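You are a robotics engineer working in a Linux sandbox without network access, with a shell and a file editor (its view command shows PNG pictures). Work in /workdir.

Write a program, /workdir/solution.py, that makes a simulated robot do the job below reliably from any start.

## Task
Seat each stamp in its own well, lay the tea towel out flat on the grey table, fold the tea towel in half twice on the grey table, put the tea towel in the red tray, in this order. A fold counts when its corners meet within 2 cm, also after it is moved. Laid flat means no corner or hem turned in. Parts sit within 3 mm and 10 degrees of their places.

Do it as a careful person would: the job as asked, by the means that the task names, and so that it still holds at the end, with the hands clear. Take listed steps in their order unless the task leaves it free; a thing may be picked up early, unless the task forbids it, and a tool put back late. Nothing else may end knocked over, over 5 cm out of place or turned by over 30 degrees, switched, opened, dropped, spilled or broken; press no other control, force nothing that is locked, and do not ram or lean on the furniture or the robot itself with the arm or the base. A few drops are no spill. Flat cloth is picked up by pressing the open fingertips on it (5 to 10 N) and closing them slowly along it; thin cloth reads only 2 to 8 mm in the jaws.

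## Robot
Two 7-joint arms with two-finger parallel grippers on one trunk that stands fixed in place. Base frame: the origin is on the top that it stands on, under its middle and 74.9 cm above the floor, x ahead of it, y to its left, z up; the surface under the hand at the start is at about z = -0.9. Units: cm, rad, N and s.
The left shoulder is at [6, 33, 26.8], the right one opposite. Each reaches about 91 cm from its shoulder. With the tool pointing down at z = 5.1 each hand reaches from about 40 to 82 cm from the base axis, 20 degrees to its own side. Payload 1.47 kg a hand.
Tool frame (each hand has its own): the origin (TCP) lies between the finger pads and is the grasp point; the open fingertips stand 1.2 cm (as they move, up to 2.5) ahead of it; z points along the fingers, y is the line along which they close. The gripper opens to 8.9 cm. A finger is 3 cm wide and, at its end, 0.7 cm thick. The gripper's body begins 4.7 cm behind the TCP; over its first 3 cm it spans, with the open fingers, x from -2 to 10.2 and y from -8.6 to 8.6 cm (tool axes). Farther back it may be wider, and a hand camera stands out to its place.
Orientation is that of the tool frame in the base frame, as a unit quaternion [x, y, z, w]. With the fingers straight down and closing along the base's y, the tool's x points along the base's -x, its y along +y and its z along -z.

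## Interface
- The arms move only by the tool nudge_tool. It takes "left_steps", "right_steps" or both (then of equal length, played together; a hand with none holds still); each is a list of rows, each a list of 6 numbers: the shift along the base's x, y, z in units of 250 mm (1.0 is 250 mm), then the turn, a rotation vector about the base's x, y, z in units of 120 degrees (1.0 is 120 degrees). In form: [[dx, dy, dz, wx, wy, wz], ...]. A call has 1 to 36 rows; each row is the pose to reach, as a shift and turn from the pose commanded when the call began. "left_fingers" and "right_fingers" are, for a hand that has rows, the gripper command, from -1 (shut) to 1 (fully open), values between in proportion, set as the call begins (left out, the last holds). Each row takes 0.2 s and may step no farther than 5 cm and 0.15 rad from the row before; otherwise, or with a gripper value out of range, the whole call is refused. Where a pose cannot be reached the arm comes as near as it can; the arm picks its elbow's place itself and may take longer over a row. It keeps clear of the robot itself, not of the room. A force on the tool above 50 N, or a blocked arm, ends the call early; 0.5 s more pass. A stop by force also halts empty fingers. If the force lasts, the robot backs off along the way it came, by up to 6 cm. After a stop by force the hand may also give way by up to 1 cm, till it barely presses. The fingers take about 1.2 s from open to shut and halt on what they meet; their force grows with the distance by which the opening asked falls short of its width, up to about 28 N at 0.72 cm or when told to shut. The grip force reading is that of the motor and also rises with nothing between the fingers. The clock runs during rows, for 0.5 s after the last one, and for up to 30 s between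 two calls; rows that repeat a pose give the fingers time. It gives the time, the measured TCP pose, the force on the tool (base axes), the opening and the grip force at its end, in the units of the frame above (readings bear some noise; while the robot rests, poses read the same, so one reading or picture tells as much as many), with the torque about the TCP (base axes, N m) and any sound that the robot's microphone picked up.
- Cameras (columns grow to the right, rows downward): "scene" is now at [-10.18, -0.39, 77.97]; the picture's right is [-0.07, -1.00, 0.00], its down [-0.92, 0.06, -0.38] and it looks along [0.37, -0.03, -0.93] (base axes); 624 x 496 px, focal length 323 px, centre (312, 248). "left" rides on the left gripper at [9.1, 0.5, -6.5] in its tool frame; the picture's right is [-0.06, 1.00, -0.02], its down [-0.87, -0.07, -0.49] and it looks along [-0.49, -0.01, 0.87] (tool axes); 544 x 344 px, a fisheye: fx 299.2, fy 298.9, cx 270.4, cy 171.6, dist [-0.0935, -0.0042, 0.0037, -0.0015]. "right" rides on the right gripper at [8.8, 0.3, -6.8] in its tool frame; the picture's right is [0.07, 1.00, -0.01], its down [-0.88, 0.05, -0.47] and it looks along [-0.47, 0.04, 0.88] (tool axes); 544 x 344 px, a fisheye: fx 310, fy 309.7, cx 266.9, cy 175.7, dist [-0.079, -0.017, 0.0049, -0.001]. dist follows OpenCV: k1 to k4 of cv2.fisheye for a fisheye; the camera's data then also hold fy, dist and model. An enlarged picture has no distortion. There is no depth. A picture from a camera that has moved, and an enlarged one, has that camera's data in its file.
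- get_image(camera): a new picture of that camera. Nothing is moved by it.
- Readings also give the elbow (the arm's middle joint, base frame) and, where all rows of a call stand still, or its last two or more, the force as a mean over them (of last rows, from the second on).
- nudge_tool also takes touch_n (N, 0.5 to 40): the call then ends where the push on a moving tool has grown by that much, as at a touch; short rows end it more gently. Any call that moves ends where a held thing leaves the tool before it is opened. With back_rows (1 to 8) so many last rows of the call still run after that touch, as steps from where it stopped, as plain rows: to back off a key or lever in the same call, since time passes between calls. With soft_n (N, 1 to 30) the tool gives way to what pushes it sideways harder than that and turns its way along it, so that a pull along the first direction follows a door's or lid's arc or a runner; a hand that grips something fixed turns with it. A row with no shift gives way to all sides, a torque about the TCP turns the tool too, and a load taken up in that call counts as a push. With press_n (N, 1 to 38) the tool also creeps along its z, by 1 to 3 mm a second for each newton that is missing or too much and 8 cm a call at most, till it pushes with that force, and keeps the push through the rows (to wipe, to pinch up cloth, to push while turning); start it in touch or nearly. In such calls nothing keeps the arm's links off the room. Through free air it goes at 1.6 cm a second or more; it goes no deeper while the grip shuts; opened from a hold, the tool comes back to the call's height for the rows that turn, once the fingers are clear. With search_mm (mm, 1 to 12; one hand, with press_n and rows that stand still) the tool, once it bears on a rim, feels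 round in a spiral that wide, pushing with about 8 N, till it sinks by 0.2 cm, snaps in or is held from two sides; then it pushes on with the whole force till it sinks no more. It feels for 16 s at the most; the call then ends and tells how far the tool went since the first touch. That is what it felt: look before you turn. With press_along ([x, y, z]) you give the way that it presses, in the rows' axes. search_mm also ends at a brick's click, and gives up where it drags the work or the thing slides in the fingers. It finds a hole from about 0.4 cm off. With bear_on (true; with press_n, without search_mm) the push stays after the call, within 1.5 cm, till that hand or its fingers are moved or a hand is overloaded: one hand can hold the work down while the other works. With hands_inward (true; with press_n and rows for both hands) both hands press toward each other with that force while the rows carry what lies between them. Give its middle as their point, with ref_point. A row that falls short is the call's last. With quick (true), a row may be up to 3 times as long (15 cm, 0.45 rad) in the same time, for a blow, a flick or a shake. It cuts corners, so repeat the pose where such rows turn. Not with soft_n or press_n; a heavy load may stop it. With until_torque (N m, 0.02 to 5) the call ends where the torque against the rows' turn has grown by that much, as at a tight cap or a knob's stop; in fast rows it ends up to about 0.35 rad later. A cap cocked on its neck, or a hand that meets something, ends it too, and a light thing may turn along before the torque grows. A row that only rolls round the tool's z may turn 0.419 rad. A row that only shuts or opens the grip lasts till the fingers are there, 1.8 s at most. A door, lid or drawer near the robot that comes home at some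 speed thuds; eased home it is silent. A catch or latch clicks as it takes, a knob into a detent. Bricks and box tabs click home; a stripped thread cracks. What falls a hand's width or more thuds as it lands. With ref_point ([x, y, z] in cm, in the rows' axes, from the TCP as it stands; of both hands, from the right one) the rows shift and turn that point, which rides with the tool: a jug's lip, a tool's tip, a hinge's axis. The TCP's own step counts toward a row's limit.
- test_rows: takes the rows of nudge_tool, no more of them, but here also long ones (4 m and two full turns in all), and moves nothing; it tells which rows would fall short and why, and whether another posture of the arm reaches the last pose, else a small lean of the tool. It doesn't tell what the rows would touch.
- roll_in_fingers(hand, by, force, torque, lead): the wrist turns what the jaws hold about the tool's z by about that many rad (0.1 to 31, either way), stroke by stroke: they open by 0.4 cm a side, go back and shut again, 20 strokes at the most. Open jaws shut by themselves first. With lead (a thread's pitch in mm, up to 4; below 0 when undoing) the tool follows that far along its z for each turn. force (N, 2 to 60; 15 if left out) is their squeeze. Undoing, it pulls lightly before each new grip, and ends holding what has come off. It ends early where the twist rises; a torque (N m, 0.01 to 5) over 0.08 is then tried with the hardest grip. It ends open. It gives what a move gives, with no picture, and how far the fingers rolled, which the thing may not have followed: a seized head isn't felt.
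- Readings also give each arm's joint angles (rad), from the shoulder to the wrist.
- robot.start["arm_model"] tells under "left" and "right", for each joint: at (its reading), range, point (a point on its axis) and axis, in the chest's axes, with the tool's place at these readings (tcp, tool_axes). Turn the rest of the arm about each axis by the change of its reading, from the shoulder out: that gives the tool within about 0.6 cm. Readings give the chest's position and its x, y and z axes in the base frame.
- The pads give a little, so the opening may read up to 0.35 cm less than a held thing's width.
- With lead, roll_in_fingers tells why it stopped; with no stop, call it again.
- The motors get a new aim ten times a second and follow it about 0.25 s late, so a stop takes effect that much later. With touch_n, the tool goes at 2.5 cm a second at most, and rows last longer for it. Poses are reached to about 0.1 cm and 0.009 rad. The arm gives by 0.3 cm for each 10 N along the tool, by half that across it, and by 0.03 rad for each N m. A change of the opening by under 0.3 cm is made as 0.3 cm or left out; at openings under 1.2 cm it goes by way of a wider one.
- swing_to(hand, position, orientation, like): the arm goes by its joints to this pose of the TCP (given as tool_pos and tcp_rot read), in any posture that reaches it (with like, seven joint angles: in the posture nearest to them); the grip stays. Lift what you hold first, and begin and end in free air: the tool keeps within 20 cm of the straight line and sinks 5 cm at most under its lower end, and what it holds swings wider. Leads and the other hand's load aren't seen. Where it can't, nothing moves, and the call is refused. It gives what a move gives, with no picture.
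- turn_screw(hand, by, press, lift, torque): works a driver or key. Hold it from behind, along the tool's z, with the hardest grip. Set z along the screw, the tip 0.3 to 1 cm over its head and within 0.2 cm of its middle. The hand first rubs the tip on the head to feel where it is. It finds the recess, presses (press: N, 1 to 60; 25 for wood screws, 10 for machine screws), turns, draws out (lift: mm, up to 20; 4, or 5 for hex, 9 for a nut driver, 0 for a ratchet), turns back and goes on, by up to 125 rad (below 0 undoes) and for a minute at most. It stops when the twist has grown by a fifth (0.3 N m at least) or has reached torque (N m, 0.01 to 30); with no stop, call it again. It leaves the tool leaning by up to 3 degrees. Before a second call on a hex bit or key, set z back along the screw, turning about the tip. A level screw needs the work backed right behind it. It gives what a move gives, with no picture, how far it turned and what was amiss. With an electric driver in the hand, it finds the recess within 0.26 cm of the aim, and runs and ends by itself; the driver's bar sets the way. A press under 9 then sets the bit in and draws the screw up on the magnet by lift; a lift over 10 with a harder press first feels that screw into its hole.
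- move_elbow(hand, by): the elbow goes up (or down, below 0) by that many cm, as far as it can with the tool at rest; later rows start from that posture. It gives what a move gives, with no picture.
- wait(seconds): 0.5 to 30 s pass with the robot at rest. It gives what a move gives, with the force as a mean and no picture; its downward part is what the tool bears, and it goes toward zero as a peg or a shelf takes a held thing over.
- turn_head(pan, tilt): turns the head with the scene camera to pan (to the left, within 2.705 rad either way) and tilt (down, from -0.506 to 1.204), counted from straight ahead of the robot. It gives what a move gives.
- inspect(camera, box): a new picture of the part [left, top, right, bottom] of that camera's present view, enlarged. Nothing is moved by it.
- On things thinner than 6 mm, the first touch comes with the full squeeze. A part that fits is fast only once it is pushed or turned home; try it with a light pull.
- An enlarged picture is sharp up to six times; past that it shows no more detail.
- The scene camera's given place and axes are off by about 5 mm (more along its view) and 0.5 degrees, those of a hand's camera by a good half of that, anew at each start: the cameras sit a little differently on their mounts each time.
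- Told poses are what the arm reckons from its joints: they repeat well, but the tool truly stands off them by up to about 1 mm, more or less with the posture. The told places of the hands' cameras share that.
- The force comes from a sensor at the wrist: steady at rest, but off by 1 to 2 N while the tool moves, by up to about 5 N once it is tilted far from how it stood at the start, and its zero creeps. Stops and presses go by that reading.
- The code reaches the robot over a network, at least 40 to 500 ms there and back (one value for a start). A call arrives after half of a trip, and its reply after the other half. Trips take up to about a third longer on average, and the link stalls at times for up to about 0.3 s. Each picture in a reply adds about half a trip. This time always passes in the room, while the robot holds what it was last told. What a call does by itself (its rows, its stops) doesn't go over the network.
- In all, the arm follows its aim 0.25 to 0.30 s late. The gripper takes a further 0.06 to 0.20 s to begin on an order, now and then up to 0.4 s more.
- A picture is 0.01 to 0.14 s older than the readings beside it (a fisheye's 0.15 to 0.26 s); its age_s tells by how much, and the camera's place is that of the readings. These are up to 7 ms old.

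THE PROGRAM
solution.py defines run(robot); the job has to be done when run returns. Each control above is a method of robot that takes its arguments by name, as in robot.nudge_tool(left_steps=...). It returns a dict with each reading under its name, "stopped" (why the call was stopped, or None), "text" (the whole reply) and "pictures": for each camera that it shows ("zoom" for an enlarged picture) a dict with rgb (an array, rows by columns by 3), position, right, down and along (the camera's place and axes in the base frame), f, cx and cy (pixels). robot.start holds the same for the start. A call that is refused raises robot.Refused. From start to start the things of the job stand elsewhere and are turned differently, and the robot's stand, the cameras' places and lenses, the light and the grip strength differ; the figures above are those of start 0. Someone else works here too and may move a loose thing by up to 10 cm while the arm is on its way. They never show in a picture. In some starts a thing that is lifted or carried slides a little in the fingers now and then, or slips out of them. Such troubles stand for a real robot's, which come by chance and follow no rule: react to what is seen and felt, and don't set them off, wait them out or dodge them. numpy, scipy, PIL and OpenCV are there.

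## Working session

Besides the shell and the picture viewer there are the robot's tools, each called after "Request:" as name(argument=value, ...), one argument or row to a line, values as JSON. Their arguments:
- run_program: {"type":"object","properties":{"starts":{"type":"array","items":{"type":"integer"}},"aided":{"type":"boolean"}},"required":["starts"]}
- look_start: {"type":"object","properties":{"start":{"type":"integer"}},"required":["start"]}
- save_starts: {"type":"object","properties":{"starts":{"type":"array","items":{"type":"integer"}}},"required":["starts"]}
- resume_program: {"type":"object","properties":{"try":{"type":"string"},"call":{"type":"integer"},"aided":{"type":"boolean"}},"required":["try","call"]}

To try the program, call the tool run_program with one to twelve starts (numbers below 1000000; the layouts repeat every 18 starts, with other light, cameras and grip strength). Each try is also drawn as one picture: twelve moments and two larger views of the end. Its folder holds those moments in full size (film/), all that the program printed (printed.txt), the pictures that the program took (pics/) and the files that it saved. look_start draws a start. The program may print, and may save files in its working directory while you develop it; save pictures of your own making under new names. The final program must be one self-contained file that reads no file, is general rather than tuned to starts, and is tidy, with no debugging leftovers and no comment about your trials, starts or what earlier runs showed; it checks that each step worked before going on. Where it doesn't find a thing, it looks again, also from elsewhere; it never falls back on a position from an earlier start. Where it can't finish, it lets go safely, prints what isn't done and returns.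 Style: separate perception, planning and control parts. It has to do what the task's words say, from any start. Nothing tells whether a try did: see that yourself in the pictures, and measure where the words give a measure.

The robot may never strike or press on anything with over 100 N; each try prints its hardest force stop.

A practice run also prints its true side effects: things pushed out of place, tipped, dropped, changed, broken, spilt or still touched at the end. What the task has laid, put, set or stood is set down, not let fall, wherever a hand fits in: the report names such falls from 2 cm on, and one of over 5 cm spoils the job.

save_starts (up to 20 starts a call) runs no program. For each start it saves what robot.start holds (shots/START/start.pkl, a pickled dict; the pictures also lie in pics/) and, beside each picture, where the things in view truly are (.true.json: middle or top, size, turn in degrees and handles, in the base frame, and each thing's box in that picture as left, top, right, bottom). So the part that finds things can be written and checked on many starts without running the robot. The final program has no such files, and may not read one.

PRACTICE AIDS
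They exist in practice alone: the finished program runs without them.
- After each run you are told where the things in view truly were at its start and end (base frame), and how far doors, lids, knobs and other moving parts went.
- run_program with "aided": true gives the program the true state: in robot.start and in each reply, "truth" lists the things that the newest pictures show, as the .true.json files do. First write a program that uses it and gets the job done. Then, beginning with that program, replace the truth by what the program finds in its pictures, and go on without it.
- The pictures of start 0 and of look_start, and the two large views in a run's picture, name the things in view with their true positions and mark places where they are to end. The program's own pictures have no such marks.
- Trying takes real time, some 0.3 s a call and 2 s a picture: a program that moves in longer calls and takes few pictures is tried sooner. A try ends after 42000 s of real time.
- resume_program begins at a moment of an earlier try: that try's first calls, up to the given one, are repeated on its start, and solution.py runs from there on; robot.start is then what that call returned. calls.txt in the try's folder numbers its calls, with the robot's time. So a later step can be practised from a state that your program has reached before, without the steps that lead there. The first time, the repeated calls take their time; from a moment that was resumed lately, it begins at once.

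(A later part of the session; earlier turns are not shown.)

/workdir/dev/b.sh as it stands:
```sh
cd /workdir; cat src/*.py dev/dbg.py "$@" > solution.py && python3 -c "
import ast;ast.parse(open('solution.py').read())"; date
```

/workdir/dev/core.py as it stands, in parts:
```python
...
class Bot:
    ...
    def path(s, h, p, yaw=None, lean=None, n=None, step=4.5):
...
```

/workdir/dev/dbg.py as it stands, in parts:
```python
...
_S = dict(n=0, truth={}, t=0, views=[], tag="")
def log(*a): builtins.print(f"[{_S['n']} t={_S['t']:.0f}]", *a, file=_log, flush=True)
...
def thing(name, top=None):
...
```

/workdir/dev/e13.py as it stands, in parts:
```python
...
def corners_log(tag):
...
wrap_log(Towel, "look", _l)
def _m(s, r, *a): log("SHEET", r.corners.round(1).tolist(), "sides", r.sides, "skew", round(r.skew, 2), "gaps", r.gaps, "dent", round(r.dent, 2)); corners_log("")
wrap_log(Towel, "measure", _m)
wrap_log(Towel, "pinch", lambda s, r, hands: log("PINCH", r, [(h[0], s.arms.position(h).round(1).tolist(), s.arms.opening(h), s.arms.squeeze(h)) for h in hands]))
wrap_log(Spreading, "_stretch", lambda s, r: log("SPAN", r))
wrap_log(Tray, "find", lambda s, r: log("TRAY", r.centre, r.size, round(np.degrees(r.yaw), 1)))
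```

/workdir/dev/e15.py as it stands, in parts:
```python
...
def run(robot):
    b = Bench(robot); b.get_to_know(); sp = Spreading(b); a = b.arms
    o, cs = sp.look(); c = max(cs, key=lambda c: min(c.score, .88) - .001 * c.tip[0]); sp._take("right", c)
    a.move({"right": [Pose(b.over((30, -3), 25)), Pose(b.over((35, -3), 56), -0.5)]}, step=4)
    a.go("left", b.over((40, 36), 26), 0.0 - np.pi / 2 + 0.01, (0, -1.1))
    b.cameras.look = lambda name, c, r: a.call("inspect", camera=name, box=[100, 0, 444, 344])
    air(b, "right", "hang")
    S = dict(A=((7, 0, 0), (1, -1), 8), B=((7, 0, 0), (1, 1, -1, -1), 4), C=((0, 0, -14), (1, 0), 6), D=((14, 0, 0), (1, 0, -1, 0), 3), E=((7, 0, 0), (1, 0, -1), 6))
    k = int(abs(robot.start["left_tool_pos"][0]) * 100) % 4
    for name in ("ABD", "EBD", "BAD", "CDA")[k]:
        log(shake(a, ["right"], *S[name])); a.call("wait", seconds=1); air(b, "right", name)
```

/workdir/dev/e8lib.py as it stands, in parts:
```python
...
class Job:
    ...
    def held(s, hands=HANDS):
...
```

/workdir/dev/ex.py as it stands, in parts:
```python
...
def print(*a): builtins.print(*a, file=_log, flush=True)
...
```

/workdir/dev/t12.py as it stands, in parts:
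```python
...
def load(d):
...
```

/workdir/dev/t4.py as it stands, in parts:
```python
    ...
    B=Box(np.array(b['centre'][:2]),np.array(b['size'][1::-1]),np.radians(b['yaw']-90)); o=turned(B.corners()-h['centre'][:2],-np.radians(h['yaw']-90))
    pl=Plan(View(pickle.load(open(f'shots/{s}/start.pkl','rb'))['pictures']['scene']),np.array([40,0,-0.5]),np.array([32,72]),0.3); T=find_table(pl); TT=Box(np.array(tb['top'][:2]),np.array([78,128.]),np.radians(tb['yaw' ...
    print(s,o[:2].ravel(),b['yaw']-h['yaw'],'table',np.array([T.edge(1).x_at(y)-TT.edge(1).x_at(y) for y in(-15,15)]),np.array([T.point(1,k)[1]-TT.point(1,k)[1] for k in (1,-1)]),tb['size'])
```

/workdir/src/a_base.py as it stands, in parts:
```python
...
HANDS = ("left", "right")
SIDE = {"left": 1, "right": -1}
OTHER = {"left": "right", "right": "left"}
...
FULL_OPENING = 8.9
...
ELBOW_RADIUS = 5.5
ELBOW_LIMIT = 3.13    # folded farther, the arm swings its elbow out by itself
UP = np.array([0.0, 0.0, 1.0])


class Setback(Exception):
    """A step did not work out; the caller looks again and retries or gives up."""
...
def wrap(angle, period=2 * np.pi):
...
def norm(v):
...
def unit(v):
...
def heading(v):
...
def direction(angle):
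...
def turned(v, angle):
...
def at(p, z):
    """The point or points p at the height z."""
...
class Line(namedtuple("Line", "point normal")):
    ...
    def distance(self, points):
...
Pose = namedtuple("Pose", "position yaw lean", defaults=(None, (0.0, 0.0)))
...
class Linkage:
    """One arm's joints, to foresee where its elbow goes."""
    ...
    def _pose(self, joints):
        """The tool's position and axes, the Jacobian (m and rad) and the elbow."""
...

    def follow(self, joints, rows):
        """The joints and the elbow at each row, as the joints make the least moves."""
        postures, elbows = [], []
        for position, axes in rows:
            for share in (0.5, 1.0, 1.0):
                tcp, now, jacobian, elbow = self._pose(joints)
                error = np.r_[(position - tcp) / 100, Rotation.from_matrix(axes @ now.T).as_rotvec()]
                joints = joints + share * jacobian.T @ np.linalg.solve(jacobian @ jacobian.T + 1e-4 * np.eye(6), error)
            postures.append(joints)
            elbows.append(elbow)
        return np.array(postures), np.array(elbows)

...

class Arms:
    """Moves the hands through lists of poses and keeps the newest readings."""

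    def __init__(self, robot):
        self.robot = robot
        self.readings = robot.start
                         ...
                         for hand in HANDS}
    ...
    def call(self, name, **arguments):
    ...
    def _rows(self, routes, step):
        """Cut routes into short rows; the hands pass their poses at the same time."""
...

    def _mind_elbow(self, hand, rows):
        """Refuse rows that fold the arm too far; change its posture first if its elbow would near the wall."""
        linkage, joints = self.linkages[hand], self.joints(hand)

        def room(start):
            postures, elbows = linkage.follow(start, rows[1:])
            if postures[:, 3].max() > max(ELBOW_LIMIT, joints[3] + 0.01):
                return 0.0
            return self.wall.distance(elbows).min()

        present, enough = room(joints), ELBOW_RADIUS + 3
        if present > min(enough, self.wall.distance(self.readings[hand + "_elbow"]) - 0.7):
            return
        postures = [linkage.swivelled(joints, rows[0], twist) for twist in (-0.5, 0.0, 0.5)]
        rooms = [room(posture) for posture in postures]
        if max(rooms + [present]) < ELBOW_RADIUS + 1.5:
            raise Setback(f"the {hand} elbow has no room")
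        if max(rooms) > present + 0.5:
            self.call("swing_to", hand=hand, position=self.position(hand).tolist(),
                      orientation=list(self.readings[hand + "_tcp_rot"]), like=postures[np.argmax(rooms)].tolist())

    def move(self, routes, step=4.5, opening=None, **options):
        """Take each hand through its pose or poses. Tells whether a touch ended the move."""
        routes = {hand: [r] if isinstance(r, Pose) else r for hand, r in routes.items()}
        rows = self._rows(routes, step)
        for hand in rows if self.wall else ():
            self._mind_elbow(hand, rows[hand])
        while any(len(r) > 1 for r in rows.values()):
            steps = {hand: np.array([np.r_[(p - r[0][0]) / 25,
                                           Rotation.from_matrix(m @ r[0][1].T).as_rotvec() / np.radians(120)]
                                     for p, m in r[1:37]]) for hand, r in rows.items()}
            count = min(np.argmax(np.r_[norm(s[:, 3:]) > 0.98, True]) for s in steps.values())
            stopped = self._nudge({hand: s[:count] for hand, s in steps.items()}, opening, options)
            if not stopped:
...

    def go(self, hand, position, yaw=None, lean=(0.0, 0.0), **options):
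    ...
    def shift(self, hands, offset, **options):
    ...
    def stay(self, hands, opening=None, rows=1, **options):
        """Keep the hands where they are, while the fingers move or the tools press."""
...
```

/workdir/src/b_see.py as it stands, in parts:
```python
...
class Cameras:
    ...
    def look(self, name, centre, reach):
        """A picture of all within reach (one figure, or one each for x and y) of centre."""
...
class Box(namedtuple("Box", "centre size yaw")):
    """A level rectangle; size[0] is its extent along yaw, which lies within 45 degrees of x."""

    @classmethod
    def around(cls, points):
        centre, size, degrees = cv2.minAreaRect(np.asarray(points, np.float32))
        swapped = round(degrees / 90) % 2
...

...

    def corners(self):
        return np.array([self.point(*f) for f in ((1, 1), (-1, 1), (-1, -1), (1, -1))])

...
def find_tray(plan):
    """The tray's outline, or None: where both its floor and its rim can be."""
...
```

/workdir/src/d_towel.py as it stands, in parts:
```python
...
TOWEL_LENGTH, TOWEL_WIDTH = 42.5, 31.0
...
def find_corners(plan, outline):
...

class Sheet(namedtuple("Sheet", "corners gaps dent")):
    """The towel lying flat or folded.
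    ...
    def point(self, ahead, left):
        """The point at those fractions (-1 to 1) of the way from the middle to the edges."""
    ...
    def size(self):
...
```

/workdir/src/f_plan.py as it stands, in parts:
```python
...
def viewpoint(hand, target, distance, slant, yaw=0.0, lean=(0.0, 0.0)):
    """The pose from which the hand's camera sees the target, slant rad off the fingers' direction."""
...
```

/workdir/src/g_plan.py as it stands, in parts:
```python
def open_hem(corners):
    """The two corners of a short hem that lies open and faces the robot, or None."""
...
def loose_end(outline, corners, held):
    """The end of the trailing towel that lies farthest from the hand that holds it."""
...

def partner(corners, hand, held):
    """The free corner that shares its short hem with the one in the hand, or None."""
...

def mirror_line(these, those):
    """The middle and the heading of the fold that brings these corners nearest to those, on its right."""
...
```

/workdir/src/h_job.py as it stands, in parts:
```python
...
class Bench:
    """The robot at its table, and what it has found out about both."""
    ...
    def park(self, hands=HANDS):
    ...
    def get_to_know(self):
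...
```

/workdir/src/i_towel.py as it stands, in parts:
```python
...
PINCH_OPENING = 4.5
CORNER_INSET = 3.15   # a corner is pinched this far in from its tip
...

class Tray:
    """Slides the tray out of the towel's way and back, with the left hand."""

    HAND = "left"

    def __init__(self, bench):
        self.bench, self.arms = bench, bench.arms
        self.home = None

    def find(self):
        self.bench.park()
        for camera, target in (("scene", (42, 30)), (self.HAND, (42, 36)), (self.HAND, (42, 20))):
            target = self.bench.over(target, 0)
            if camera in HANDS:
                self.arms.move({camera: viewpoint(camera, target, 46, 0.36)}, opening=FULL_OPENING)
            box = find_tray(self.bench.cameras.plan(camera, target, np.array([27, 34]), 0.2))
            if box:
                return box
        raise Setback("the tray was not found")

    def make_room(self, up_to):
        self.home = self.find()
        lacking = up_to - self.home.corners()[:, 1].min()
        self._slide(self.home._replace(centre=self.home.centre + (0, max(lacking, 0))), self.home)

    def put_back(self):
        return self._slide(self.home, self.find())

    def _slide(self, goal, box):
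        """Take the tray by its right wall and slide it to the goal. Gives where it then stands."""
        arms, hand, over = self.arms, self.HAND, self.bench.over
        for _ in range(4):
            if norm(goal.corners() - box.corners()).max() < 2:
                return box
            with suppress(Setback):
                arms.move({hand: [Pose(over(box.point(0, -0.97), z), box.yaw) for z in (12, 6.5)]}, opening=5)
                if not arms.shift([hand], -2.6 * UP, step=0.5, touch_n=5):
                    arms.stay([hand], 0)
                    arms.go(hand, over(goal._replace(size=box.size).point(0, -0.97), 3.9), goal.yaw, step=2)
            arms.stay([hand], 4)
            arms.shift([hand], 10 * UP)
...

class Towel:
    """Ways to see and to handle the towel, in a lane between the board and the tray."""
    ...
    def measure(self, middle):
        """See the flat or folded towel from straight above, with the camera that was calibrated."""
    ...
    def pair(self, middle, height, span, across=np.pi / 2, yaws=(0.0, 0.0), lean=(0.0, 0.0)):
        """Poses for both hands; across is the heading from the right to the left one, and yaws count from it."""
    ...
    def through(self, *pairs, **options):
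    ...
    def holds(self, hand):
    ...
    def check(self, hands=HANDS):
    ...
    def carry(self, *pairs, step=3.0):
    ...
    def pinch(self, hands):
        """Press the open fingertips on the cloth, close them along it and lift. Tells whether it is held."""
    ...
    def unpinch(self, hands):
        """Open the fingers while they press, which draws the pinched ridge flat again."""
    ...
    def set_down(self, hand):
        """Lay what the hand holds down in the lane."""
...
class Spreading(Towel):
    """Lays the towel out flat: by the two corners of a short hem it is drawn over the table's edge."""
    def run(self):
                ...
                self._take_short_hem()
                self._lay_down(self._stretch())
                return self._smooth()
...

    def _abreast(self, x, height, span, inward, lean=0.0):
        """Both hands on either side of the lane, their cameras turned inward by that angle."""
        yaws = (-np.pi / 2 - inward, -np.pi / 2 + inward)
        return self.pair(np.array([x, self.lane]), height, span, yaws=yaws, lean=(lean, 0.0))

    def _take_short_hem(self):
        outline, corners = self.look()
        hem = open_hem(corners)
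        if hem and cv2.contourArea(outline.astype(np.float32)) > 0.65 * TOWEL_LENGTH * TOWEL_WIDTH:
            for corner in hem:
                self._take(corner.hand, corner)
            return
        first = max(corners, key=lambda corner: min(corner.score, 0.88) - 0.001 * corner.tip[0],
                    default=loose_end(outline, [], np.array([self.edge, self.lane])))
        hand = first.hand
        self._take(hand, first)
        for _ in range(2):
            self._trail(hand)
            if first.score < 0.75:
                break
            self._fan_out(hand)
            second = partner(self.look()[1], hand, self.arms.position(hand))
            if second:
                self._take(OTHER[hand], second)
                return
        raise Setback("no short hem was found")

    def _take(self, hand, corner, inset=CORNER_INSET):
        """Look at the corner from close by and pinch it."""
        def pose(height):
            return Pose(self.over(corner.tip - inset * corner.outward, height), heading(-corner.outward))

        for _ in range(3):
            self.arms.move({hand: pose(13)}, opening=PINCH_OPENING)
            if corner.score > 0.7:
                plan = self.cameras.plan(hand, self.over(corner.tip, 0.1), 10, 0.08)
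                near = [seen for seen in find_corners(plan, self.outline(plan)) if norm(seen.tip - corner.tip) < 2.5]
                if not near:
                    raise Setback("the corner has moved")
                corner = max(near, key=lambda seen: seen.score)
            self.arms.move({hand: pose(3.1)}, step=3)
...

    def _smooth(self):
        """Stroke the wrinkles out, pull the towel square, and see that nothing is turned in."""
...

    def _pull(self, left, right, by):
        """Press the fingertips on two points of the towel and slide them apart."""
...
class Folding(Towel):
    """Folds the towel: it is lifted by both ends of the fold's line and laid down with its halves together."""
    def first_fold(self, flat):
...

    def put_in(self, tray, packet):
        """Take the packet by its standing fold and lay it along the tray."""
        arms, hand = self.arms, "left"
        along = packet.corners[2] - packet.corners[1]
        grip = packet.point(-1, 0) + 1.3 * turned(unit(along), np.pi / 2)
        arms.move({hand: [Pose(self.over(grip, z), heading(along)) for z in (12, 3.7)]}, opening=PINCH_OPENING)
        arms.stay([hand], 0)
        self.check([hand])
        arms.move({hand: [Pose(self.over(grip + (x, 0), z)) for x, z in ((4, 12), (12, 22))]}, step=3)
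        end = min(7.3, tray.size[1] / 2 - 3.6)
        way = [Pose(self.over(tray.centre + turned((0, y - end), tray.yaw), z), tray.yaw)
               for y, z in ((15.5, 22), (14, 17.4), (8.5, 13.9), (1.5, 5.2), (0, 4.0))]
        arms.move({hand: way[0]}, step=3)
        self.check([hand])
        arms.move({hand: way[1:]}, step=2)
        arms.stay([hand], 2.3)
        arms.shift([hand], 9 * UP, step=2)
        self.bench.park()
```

```bash
cd /workdir && grep -n "swing" runs/021_start2/calls.txt | cut -c1-80 | head -3; sed -n '203,205p' runs/021_start2/calls.txt | cut -c1-60
python3 - <<'E'
s=open('src/a_base.py').read()
a=s.index('    def follow(self'); b=s.index('class Arms')
s=s[:a]+'''    def follow(self, joints, rows, free=1.0):
        """The joints and the elbow at each row, as the free joints make the least moves."""
        postures, elbows = [], []
        for position, axes in rows:
            for share in (0.5, 1.0, 1.0):
                tcp, now, jacobian, elbow = self._pose(joints)
                jacobian = jacobian * free
                error = np.r_[(position - tcp) / 100, Rotation.from_matrix(axes @ now.T).as_rotvec()]
                move = jacobian.T @ np.linalg.solve(jacobian @ jacobian.T + 1e-4 * np.eye(6), error)
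                joints = joints + share * move / max(1.0, norm(move) / 0.6)
            postures.append(joints)
            elbows.append(elbow)
        return np.array(postures), np.array(elbows)

    def swivelled(self, joints, row, twist):
        """The posture for the same pose of the tool in which the third joint reads twist."""
        q = joints
        guess = np.array([q[0] + q[2] - twist, q[1] * np.cos(q[2]), twist, q[3], 0.0, q[5], q[6] + q[4] * np.cos(q[5])])
        return self.follow(guess, [row] * 3, np.arange(7) != 2)[0][-1]


'''+s[b:]
a=s.index('    def _mind_elbow'); b=s.index('    def move(self')
s=s[:a]+'''    def _mind_elbow(self, hand, rows):
        """Change the arm's posture first if it has drifted or would bring the elbow near the wall."""
        linkage, joints = self.linkages[hand], self.joints(hand)
        enough = min(ELBOW_RADIUS + 3, self.wall.distance(self.readings[hand + "_elbow"]) - 0.7)

        def room(start):
            postures, elbows = linkage.follow(start, rows[1:])
            if postures[:, 3].max() > max(ELBOW_LIMIT, joints[3] + 0.01):
                return 0.0
            return min(self.wall.distance(elbows).min(), ELBOW_RADIUS + 3)

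        present = room(joints)
        drifted = abs(joints[2]) > 0.7 and hand not in self.gripping and self.position(hand)[2] > 10
        if present >= enough and not drifted:
            return
        postures = [linkage.swivelled(joints, rows[0], twist) for twist in (0.0, -0.5, 0.5)]
        rooms = [room(posture) for posture in postures]
        if max(rooms + [present]) < min(enough, ELBOW_RADIUS + 1.5):
            raise Setback(f"the {hand} elbow has no room")
        if max(rooms) >= present + (0.0 if drifted else 0.5):
            self.call("swing_to", hand=hand, position=self.position(hand).tolist(),
                      orientation=list(self.readings[hand + "_tcp_rot"]), like=postures[np.argmax(rooms)].tolist())

    def _mind_hands(self, rows):
        """Refuse rows that bring the two hands together."""
        left, right = (np.array([p + HAND_BALLS[:, :3] @ axes.T
                                 for p, axes in rows.get(hand, [(self.position(hand), self.axes(hand))])])
                       for hand in HANDS)
        gaps = (norm(left[:, :, None] - right[:, None]) - HAND_BALLS[:, 3:] - HAND_BALLS[:, 3]).min((1, 2))
        if gaps.min() < min(1.5, gaps[0] - 0.2):
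            raise Setback("the hands would meet")

'''+s[b:]
s=s.replace('''        rows = self._rows(routes, step)
        for hand in rows if''','''        rows = self._rows(routes, step)
        self._mind_hands(rows)
        for hand in rows if''')
s=s.replace('''UP = np.array([0.0, 0.0, 1.0])
''','''UP = np.array([0.0, 0.0, 1.0])
# Balls that cover a hand with its camera: x, y, z in the tool frame, and the radius.
HAND_BALLS = np.array([[9, 0, -7, 3.5], [0, 3.5, -8, 4.5], [0, -3.5, -8, 4.5], [0, 0, -16, 5.5], [0, 0, -25, 5.5]])
''')
open('src/a_base.py','w').write(s)
E
cat > dev/t14.py <<'E'
import sys; sys.path.insert(0,'dev')
from lib import *
from t12 import load
S=pickle.load(open(f'shots/0/start.pkl','rb'))
for s in (2,8):
  M=load(f'runs/021_start{s}')
  for h in HANDS:
    L=Linkage(S['arm_model'][h],S['chest position']); worst=0; dev=[]; q5=0;q7=0
    for m in M[::2]:
        a=m['after']; q=np.array(a[h+'_joint angles']); row=(np.array(a[h+'_tool_pos']),Rotation.from_quat(a[h+'_tcp_rot']).as_matrix())
        for tw in (0,.5,-.5):
            p=L.swivelled(q,row,tw); worst=max(worst,norm(L._pose(p)[0]-row[0])); 
            if tw==0:
                q5=max(q5,abs(p[4])); q7=max(q7,abs(p[6]))
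                if .7<abs(q[2])<1.2: dev.append(L._pose((p+q)/2)[0]-row[0])
    print(s,h,round(worst,2),round(q5,2),round(q7,2),np.abs(dev).max(0))
E
python3 dev/t14.py
```

```text
12:12 13.6 s swing_to
143:143 220.1 s swing_to
204:204 326.2 s swing_to
203 324.6 s inspect
204 326.2 s swing_to
205 330.5 s nudge_tool
2 left 0.0 0.19 1.48 [0.82 0.59 1.58]
2 right 0.0 0.48 1.82 [1.94 6.42 6.7 ]
8 left 0.0 0.21 2.48 [0.67 1.14 1.87]
8 right 0.0 0.46 2.25 [0.8  0.59 1.43]
```

```bash
cd /workdir && python3 - <<'E'
s=open('src/i_towel.py').read()
a=s.index('class Tray:'); b=s.index('class Towel:')
s=s[:a]+'''class Tray:
    """Slides the tray with the left hand: out of the towel's way, to where both hands reach it, and home."""

    HAND = "left"

    def __init__(self, bench):
        self.bench, self.arms = bench, bench.arms
        self.home = None
        self.yaw = 0.0        # about where its long side points; this tells its two ends apart

    def find(self):
        """Its outline, as the hand's camera sees it."""
        self.bench.park()
        rough = find_tray(self.bench.cameras.plan("scene", self.bench.over((42, 30), 0), np.array([27, 34]), 0.2))
        for target in ([rough.centre] if rough else []) + [(42, 36), (42, 20)]:
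            target = self.bench.over(target, 0)
            self.arms.move({self.HAND: viewpoint(self.HAND, target, 46, 0.36)}, opening=FULL_OPENING)
            box = find_tray(self.bench.cameras.plan(self.HAND, target, np.array([24, 30]), 0.15))
            if box:
                box = box.lengthwise(self.yaw)
                self.yaw = box.yaw
                return box
        raise Setback("the tray was not found")

    def make_room(self, up_to):
        self.home = self.find()
        lacking = max(up_to - self.home.corners()[:, 1].min(), 0)
        self._slide(self.home, self.home.centre + (0, lacking), self.home.yaw, (0, -1))

    def present(self, centre):
        return self._slide(self.find(), centre, np.pi / 2, (0, -1))

    def put_back(self):
        return self._slide(self.find(), self.home.centre, self.home.yaw, (1, 0))

    def _slide(self, box, centre, yaw, wall):
        """Take the tray by the middle of that wall and slide it. Gives where it then stands."""
        arms, hand, over = self.arms, self.HAND, self.bench.over
        grip, twist = 0.98 * np.array(wall), -wall[0] * np.pi / 2
        for _ in range(4):
            way = [box._replace(centre=box.centre + share * (centre - box.centre), yaw=box.yaw + share * (yaw - box.yaw))
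                   for share in (0.25, 0.5, 0.75, 1.0)]
            if norm(way[-1].corners() - box.corners()).max() < 2:
                return box
            with suppress(Setback):
                arms.move({hand: [Pose(over(box.point(*grip), z), box.yaw + twist) for z in (12, 6.2)]}, opening=3.2)
                if not arms.shift([hand], -2.1 * UP, step=0.5, touch_n=5):
                    arms.stay([hand], 0)
                    self.yaw = way[1].yaw
                    arms.move({hand: [Pose(over(stop.point(*grip), 4.1), stop.yaw + twist) for stop in way]}, step=2)
            arms.stay([hand], 2.5)
            arms.shift([hand], 10 * UP)
            box = self.find()
        raise Setback("the tray does not slide")


'''+s[b:]

a=s.index('    def _abreast('); b=s.index('    def _smooth(')
s=s[:a]+'''    def _abreast(self, x, height, span, inward, lean=0.0):
        """Both hands on either side of the lane, their cameras turned inward by that angle."""
        return self.pair(np.array([x, self.lane]), height, span, yaws=np.multiply(inward, (-1, 1)) - np.pi / 2, lean=(lean, 0.0))

    DIRECT, MOST = False, 48

    def _take_short_hem(self):
        outline, corners = self.look()
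        hem = open_hem(corners)
        if hem and cv2.contourArea(outline.astype(np.float32)) > 0.65 * TOWEL_LENGTH * TOWEL_WIDTH:
            for corner in hem:
                self._take(corner.hand, corner)
            return
        first = max(corners, key=lambda corner: min(corner.score, 0.88) - 0.001 * corner.tip[0],
                    default=loose_end(outline, [], np.array([self.edge, self.lane])))
        hand, other = first.hand, OTHER[first.hand]
        self._take(hand, first)
        inward = np.array([np.pi / 2, np.pi / 2])
        if self.DIRECT:
            self.arms.go(hand, self.over(self.arms.position(hand)[:2] + (0, -3), 6), -1.3)
            self._take(other, loose_end(outline, corners, self.arms.position(hand)), np.pi)
            self.arms.go(other, self.over(self.arms.position(other)[:2] + (6, 6), 8))
            self.arms.go(hand, self.arms.position(hand), 0.6)
            inward[0] *= -1
        else:
            self._trail(hand)
        for attempt in range(2 if first.score > 0.75 else 0):
            if not self.holds(other):
                self._take(other, loose_end(*self.look(), self.arms.position(hand)))
                inward = np.pi / 2
            self._fan_out(hand, inward)
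            second = partner(self.look()[1], hand, self.arms.position(hand), 0.84 - 0.1 * attempt)
            if second:
                self._take(other, second)
                return
        raise Setback("no short hem was found")

    def _take(self, hand, corner, twist=0.0):
        """Look at the corner from close by and pinch it."""
        def pose(height):
            return Pose(self.over(corner.tip - CORNER_INSET * corner.outward, height), heading(-corner.outward) + twist)

        for _ in range(3):
            self.arms.move({hand: pose(13)}, opening=PINCH_OPENING)
            plan = self.cameras.plan(hand, self.over(corner.tip, 0.1), 10, 0.08)
            corner = seen_again(corner, plan, self.outline(plan))
            if corner is None:
                raise Setback("the corner has moved")
            self.arms.move({hand: pose(3.1)}, step=3)
            if self.pinch([hand]):
                return
        raise Setback("the towel cannot be pinched")

    def _trail(self, hand):
        """Let the towel hang from its corner and trail it along the lane."""
        side = SIDE[hand]
        self.arms.move({hand: [Pose(self.over((26, self.lane), 25)),
                               Pose(self.over((18, self.lane - 4 * side), 55), -2.0 * side)]}, step=4)
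        self.arms.stay([hand], rows=3)
        self.check([hand])
        self.arms.go(hand, self.over((58, self.lane + 12 * side), 22), -2.2 * side, step=3)
        self.check([hand])

    def _fan_out(self, hand, inward):
        """Stretch the towel between the hands and drag it broadside on, so that its free corners trail."""
        span = self._stretch(36, 35, inward, self.MOST, -0.2) - 1.5
        self.carry(self._abreast(25, 35, span, inward, -0.5), step=2)
        self.arms.stay(HANDS, rows=3)
        self.carry(self._abreast(36, 23, span, inward, -0.3), self._abreast(self.edge - 3, 11, span, inward), step=2.5)
        self.set_down(OTHER[hand])
        self.bench.park([OTHER[hand]])
        self.arms.go(hand, self.arms.position(hand), 0.0)

    def _stretch(self, x, height, inward, most, lean=0.0):
        """Raise both hands, swing them round to the sides of the lane and draw the towel taut. Gives their span."""
        self.arms.move({hand: Pose(self.over(self.arms.position(hand), 16)) for hand in HANDS}, step=3.5)
        left, right = (self.arms.position(hand)[:2] for hand in HANDS)
        span, middle = max(norm(left - right), 14 + 13 * np.sin(np.min(inward))), ((left + right) / 2 + (x + 8, self.lane)) / 2
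        across = np.pi / 2 + wrap(heading(left - right) - np.pi / 2) / 2
        halfway = self.pair(middle, (16 + height) / 2, span, across, np.multiply(inward, (-1, 1)) - np.pi / 2)
        self.carry(halfway, self._abreast(x, height, span, inward, lean), step=3.5)
        self.through(self._abreast(x, height, max(most, span), inward, lean), step=0.3, touch_n=2.5)
        self.check()
        return self.arms.span()

    def _lay_down(self):
        def hold(x, height, lean=0.0):
            return self._abreast(x, height, span, np.pi / 4, lean)

        span = self._stretch(46, 45, 0.6, TOWEL_WIDTH + 1) - 0.7
        if not TOWEL_WIDTH - 12 < span < TOWEL_WIDTH - 1:
            raise Setback("this is not a short hem")
        end = self.edge - TOWEL_LENGTH + 1.5
        self.carry(hold(self.edge + 1, 44, 0.3), hold(self.edge + 1, 38, 0.3), step=2)
        self.carry(hold(end + 13, 11), hold(end - 1.5, 6), hold(end + 0.5, 3.2), step=2.2)
        self.unpinch(HANDS)
        self.arms.shift(HANDS, np.array([-2.0, 0, 0]), step=0.5, press_n=4)
        self.arms.shift(HANDS, 6 * UP, step=3)
        self.through(self._abreast(34, 20, 34, 0.0))

'''+s[b:]
s=s.replace("self._lay_down(self._stretch())","self._lay_down()")
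s=s.replace('''    def _pull(self, left, right, by):''','''    def _rub(self, hand, start, shift):
        """Press the fingertips on the towel and slide them."""
        arms = self.arms
        arms.move({hand: [Pose(self.over(start, z), wrap(heading(shift), np.pi)) for z in (7, 3.0)]}, step=3.5, opening=0.5)
        arms.stay([hand], rows=2, press_n=4)
        arms.shift([hand], at(shift, 0), step=0.7, press_n=4)
        arms.shift([hand], 4 * UP)

    def _pull(self, left, right, by):''')
a=s.index('    def put_in(')
s=s[:a]+'''    def put_in(self, tray, packet):
        """Take the packet by its standing fold and lay it into the tray, which stands crosswise."""
        def over_tray(x, z):
            return self.pair(tray.centre + turned((0, end - x), tray.yaw), z, 17.0, tray.yaw, back_to_back)

        back_to_back = (0.0, -np.pi)
        across = heading(packet.corners[1] - packet.corners[2])
        grip = packet.point(-1, 0) + 1.3 * direction(across - np.pi / 2)
        self.through(self.pair(grip, 14, 23, across, back_to_back), opening=PINCH_OPENING)
        self.through(*[self.pair(grip, z, 17, across, back_to_back) for z in (8, 3.7)], step=3)
        self.arms.stay(HANDS, 0)
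        self.check()
        end = min(7.3, tray.size[1] / 2 - 3.6)
        self.carry(*[self.pair(grip + (x, 0), z, 17, across, back_to_back) for x, z in ((4, 12), (12, 22))], over_tray(15.5, 22))
        self.carry(*[over_tray(x, z) for x, z in ((14, 17.4), (8.5, 13.9), (1.5, 5.2), (0, 4.0))], step=2)
        self.arms.stay(HANDS, 2.3)
        self.arms.shift(HANDS, 9 * UP, step=2)
        self.bench.park()


'''
open('src/i_towel.py','w').write(s)

s=open('src/b_see.py').read()
s=s.replace('''    def corners(self):
        return np.array([self.point''','''    def lengthwise(self, about):
        """The same rectangle, with its yaw along its long side and as near as can be to about."""
        yaw = self.yaw + (np.pi / 2 if self.size[1] > self.size[0] else 0.0)
        return Box(self.centre, np.sort(self.size)[::-1], about + wrap(yaw - about, np.pi))

    def corners(self):
        return np.array([self.point''')
s=s.replace('''size[0] is its extent along yaw, which lies within 45 degrees of x."""

    @classmethod
    def around(cls, points):
''','''size[0] is its extent along yaw."""

    @classmethod
    def around(cls, points):
        """The least one around the points, with its yaw within 45 degrees of x."""
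''')
open('src/b_see.py','w').write(s)

s=open('src/d_towel.py').read()
s=s.replace('''class Sheet(''','''def seen_again(corner, plan, outline):
    """The corner as a closer picture shows it, or None if the towel is no longer there."""
    near = [seen for seen in find_corners(plan, outline)
            if norm(seen.tip - corner.tip) < 3.5 and seen.outward @ corner.outward > 0.6]
    if near:
        return max(near, key=lambda seen: seen.score - 0.1 * norm(seen.tip - corner.tip))
    nearest = outline[norm(outline - corner.tip).argmin()]
    return corner._replace(tip=nearest) if norm(nearest - corner.tip) < 2.5 else None


class Sheet(''')
open('src/d_towel.py','w').write(s)
s=open('src/g_plan.py').read()
a=s.index('def partner'); b=s.index('def mirror_line')
s=s[:a]+'''def partner(corners, hand, held, least):
    """The free corner that shares its short hem with the one in the hand, or None."""
    fitting = [corner for corner in corners if corner.score > least and 15 < norm(held[:2] - corner.tip) < TOWEL_WIDTH
               and unit(held[:2] - corner.tip) @ corner.short > 0.6]
    return max(fitting, key=lambda corner: corner.score + 0.2 * (corner.hand != hand), default=None)


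'''+s[b:]
open('src/g_plan.py','w').write(s)

import pickle
T={tuple(pickle.load(open(f'shots/{s}/start.pkl','rb'))['left_tool_pos']):s for s in range(18)}
s=open('dev/e13.py').read()
s=s.replace('lambda s, r: log("SPAN", r))','lambda s, r, *a: log("SPAN", round(r, 1)))').replace("r.corners.round(1).tolist()","r.corners.astype(float).round(1).tolist()")
s+=f'''_STARTS = {T}
def start_no(robot): return min(_STARTS.items(), key=lambda kv: norm(np.array(kv[0]) - robot.start["left_tool_pos"]))[1]
def TC(b):
    b.arms.call("get_image", camera="scene"); return np.array(thing("tea towel")["own_corners"])
'''
open('dev/e13.py','w').write(s)
E
cat > dev/e14.py <<'E'
def closeup(sp, hand, p, out, tag):
    sp.arms.go(hand, sp.over(p - 3 * out, 11), wrap(heading(out), np.pi), opening=4.5); _S["tag"] = tag
    sp.cameras.look(hand, sp.over(p, 0), 7)
def run(robot):
    k = start_no(robot); Spreading.DIRECT = k % 2 == 1; Spreading.MOST = (47, 54)[k // 2 % 2]
    b = Bench(robot); b.get_to_know(); sp = Spreading(b); tray = Tray(b); a = b.arms; log("start", k, "lane", sp.lane, sp.edge, Spreading.DIRECT, Spreading.MOST)
    tray.make_room(sp.lane + 23)
    sp._take_short_hem(); sp._lay_down()
    sheet = sp.measure((sp.edge - TOWEL_LENGTH / 2 - 2.5, sp.lane))
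    if np.abs(sheet.size / (TOWEL_LENGTH, TOWEL_WIDTH) - 1).max() > 0.2: return
    for ahead in (0.86, 0.3, -0.3, -0.86): sp._pull(sheet.point(ahead, 0.88), sheet.point(ahead, -0.88), 1.3)
    sp.through(sp._abreast(36, 16, 36, 0.0)); sheet = sp.measure(sheet.point(0, 0))
    for i in np.flatnonzero(sheet.gaps > 1.0):
        hand = HANDS[i // 2]; out = unit(unit(sheet.corners[i] - sheet.corners[i - 1]) + unit(sheet.corners[i] - sheet.corners[(i + 1) % 4])); g = sheet.gaps[i]
        b.park([OTHER[hand]]); d = 3 * g + 1.5; p = sheet.corners[i] - (g + 1) * out; log("RUB", i, g)
        sp._rub(hand, p, -d * out); _S["tag"] = "rubbed"; sp.cameras.look(hand, sp.over(p - d * out, 0), 8); corners_log("in")
        sp._rub(hand, p + (g + 0.2 - d) * out, d * out); _S["tag"] = "rubbed"; sp.cameras.look(hand, sp.over(p, 0), 8); corners_log("out")
        b.park([hand]); sheet = sp.measure(sheet.point(0, 0))
    if abs(sheet.skew) > 0.9:
        ahead = -0.88 * np.sign(sheet.skew); sp._pull(sheet.point(ahead, 0.86), sheet.point(-ahead, -0.86), 0.7 + 0.3 * abs(sheet.skew))
        sp.through(sp._abreast(36, 16, 36, 0.0)); sheet = sp.measure(sheet.point(0, 0))
    f = Folding(b); half = f.first_fold(sheet); log("FOLD1")
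    p = half.point(0, -0.8); h = "right"
    tests = [(4.5, 10, 1), (4.5, 25, 1), (4.5, 4, 1), (4.5, 10, 9)]
    for w, press, n in (tests[k % 4:] + tests[:k % 4])[:3]:
        a.move({h: [Pose(b.over(p, z), -np.pi / 2) for z in (7, 3.2)]}, opening=w); a.stay([h], rows=3, press_n=press); C0 = TC(b); z0 = a.position(h)[2] - b.z
        for o in np.linspace(w, 1.25, n + 1)[1:]: a.stay([h], o, press_n=press)
        C1 = TC(b); _S["tag"] = f"two {press} {n}"; sp.cameras.look(h, b.over(p, 0), 5)
        a.stay([h], w + 0.5, press_n=press); C2 = TC(b)
        log("TWO", w, press, n, "z", round(z0, 2), "x", C0[:, 0], "gather", (C1 - C0)[:, 0], "left", (C2 - C0)[:, 0])
E
sh dev/b.sh dev/e13.py dev/e14.py; python3 -c "import solution"
```

```text
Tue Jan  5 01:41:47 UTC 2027
```

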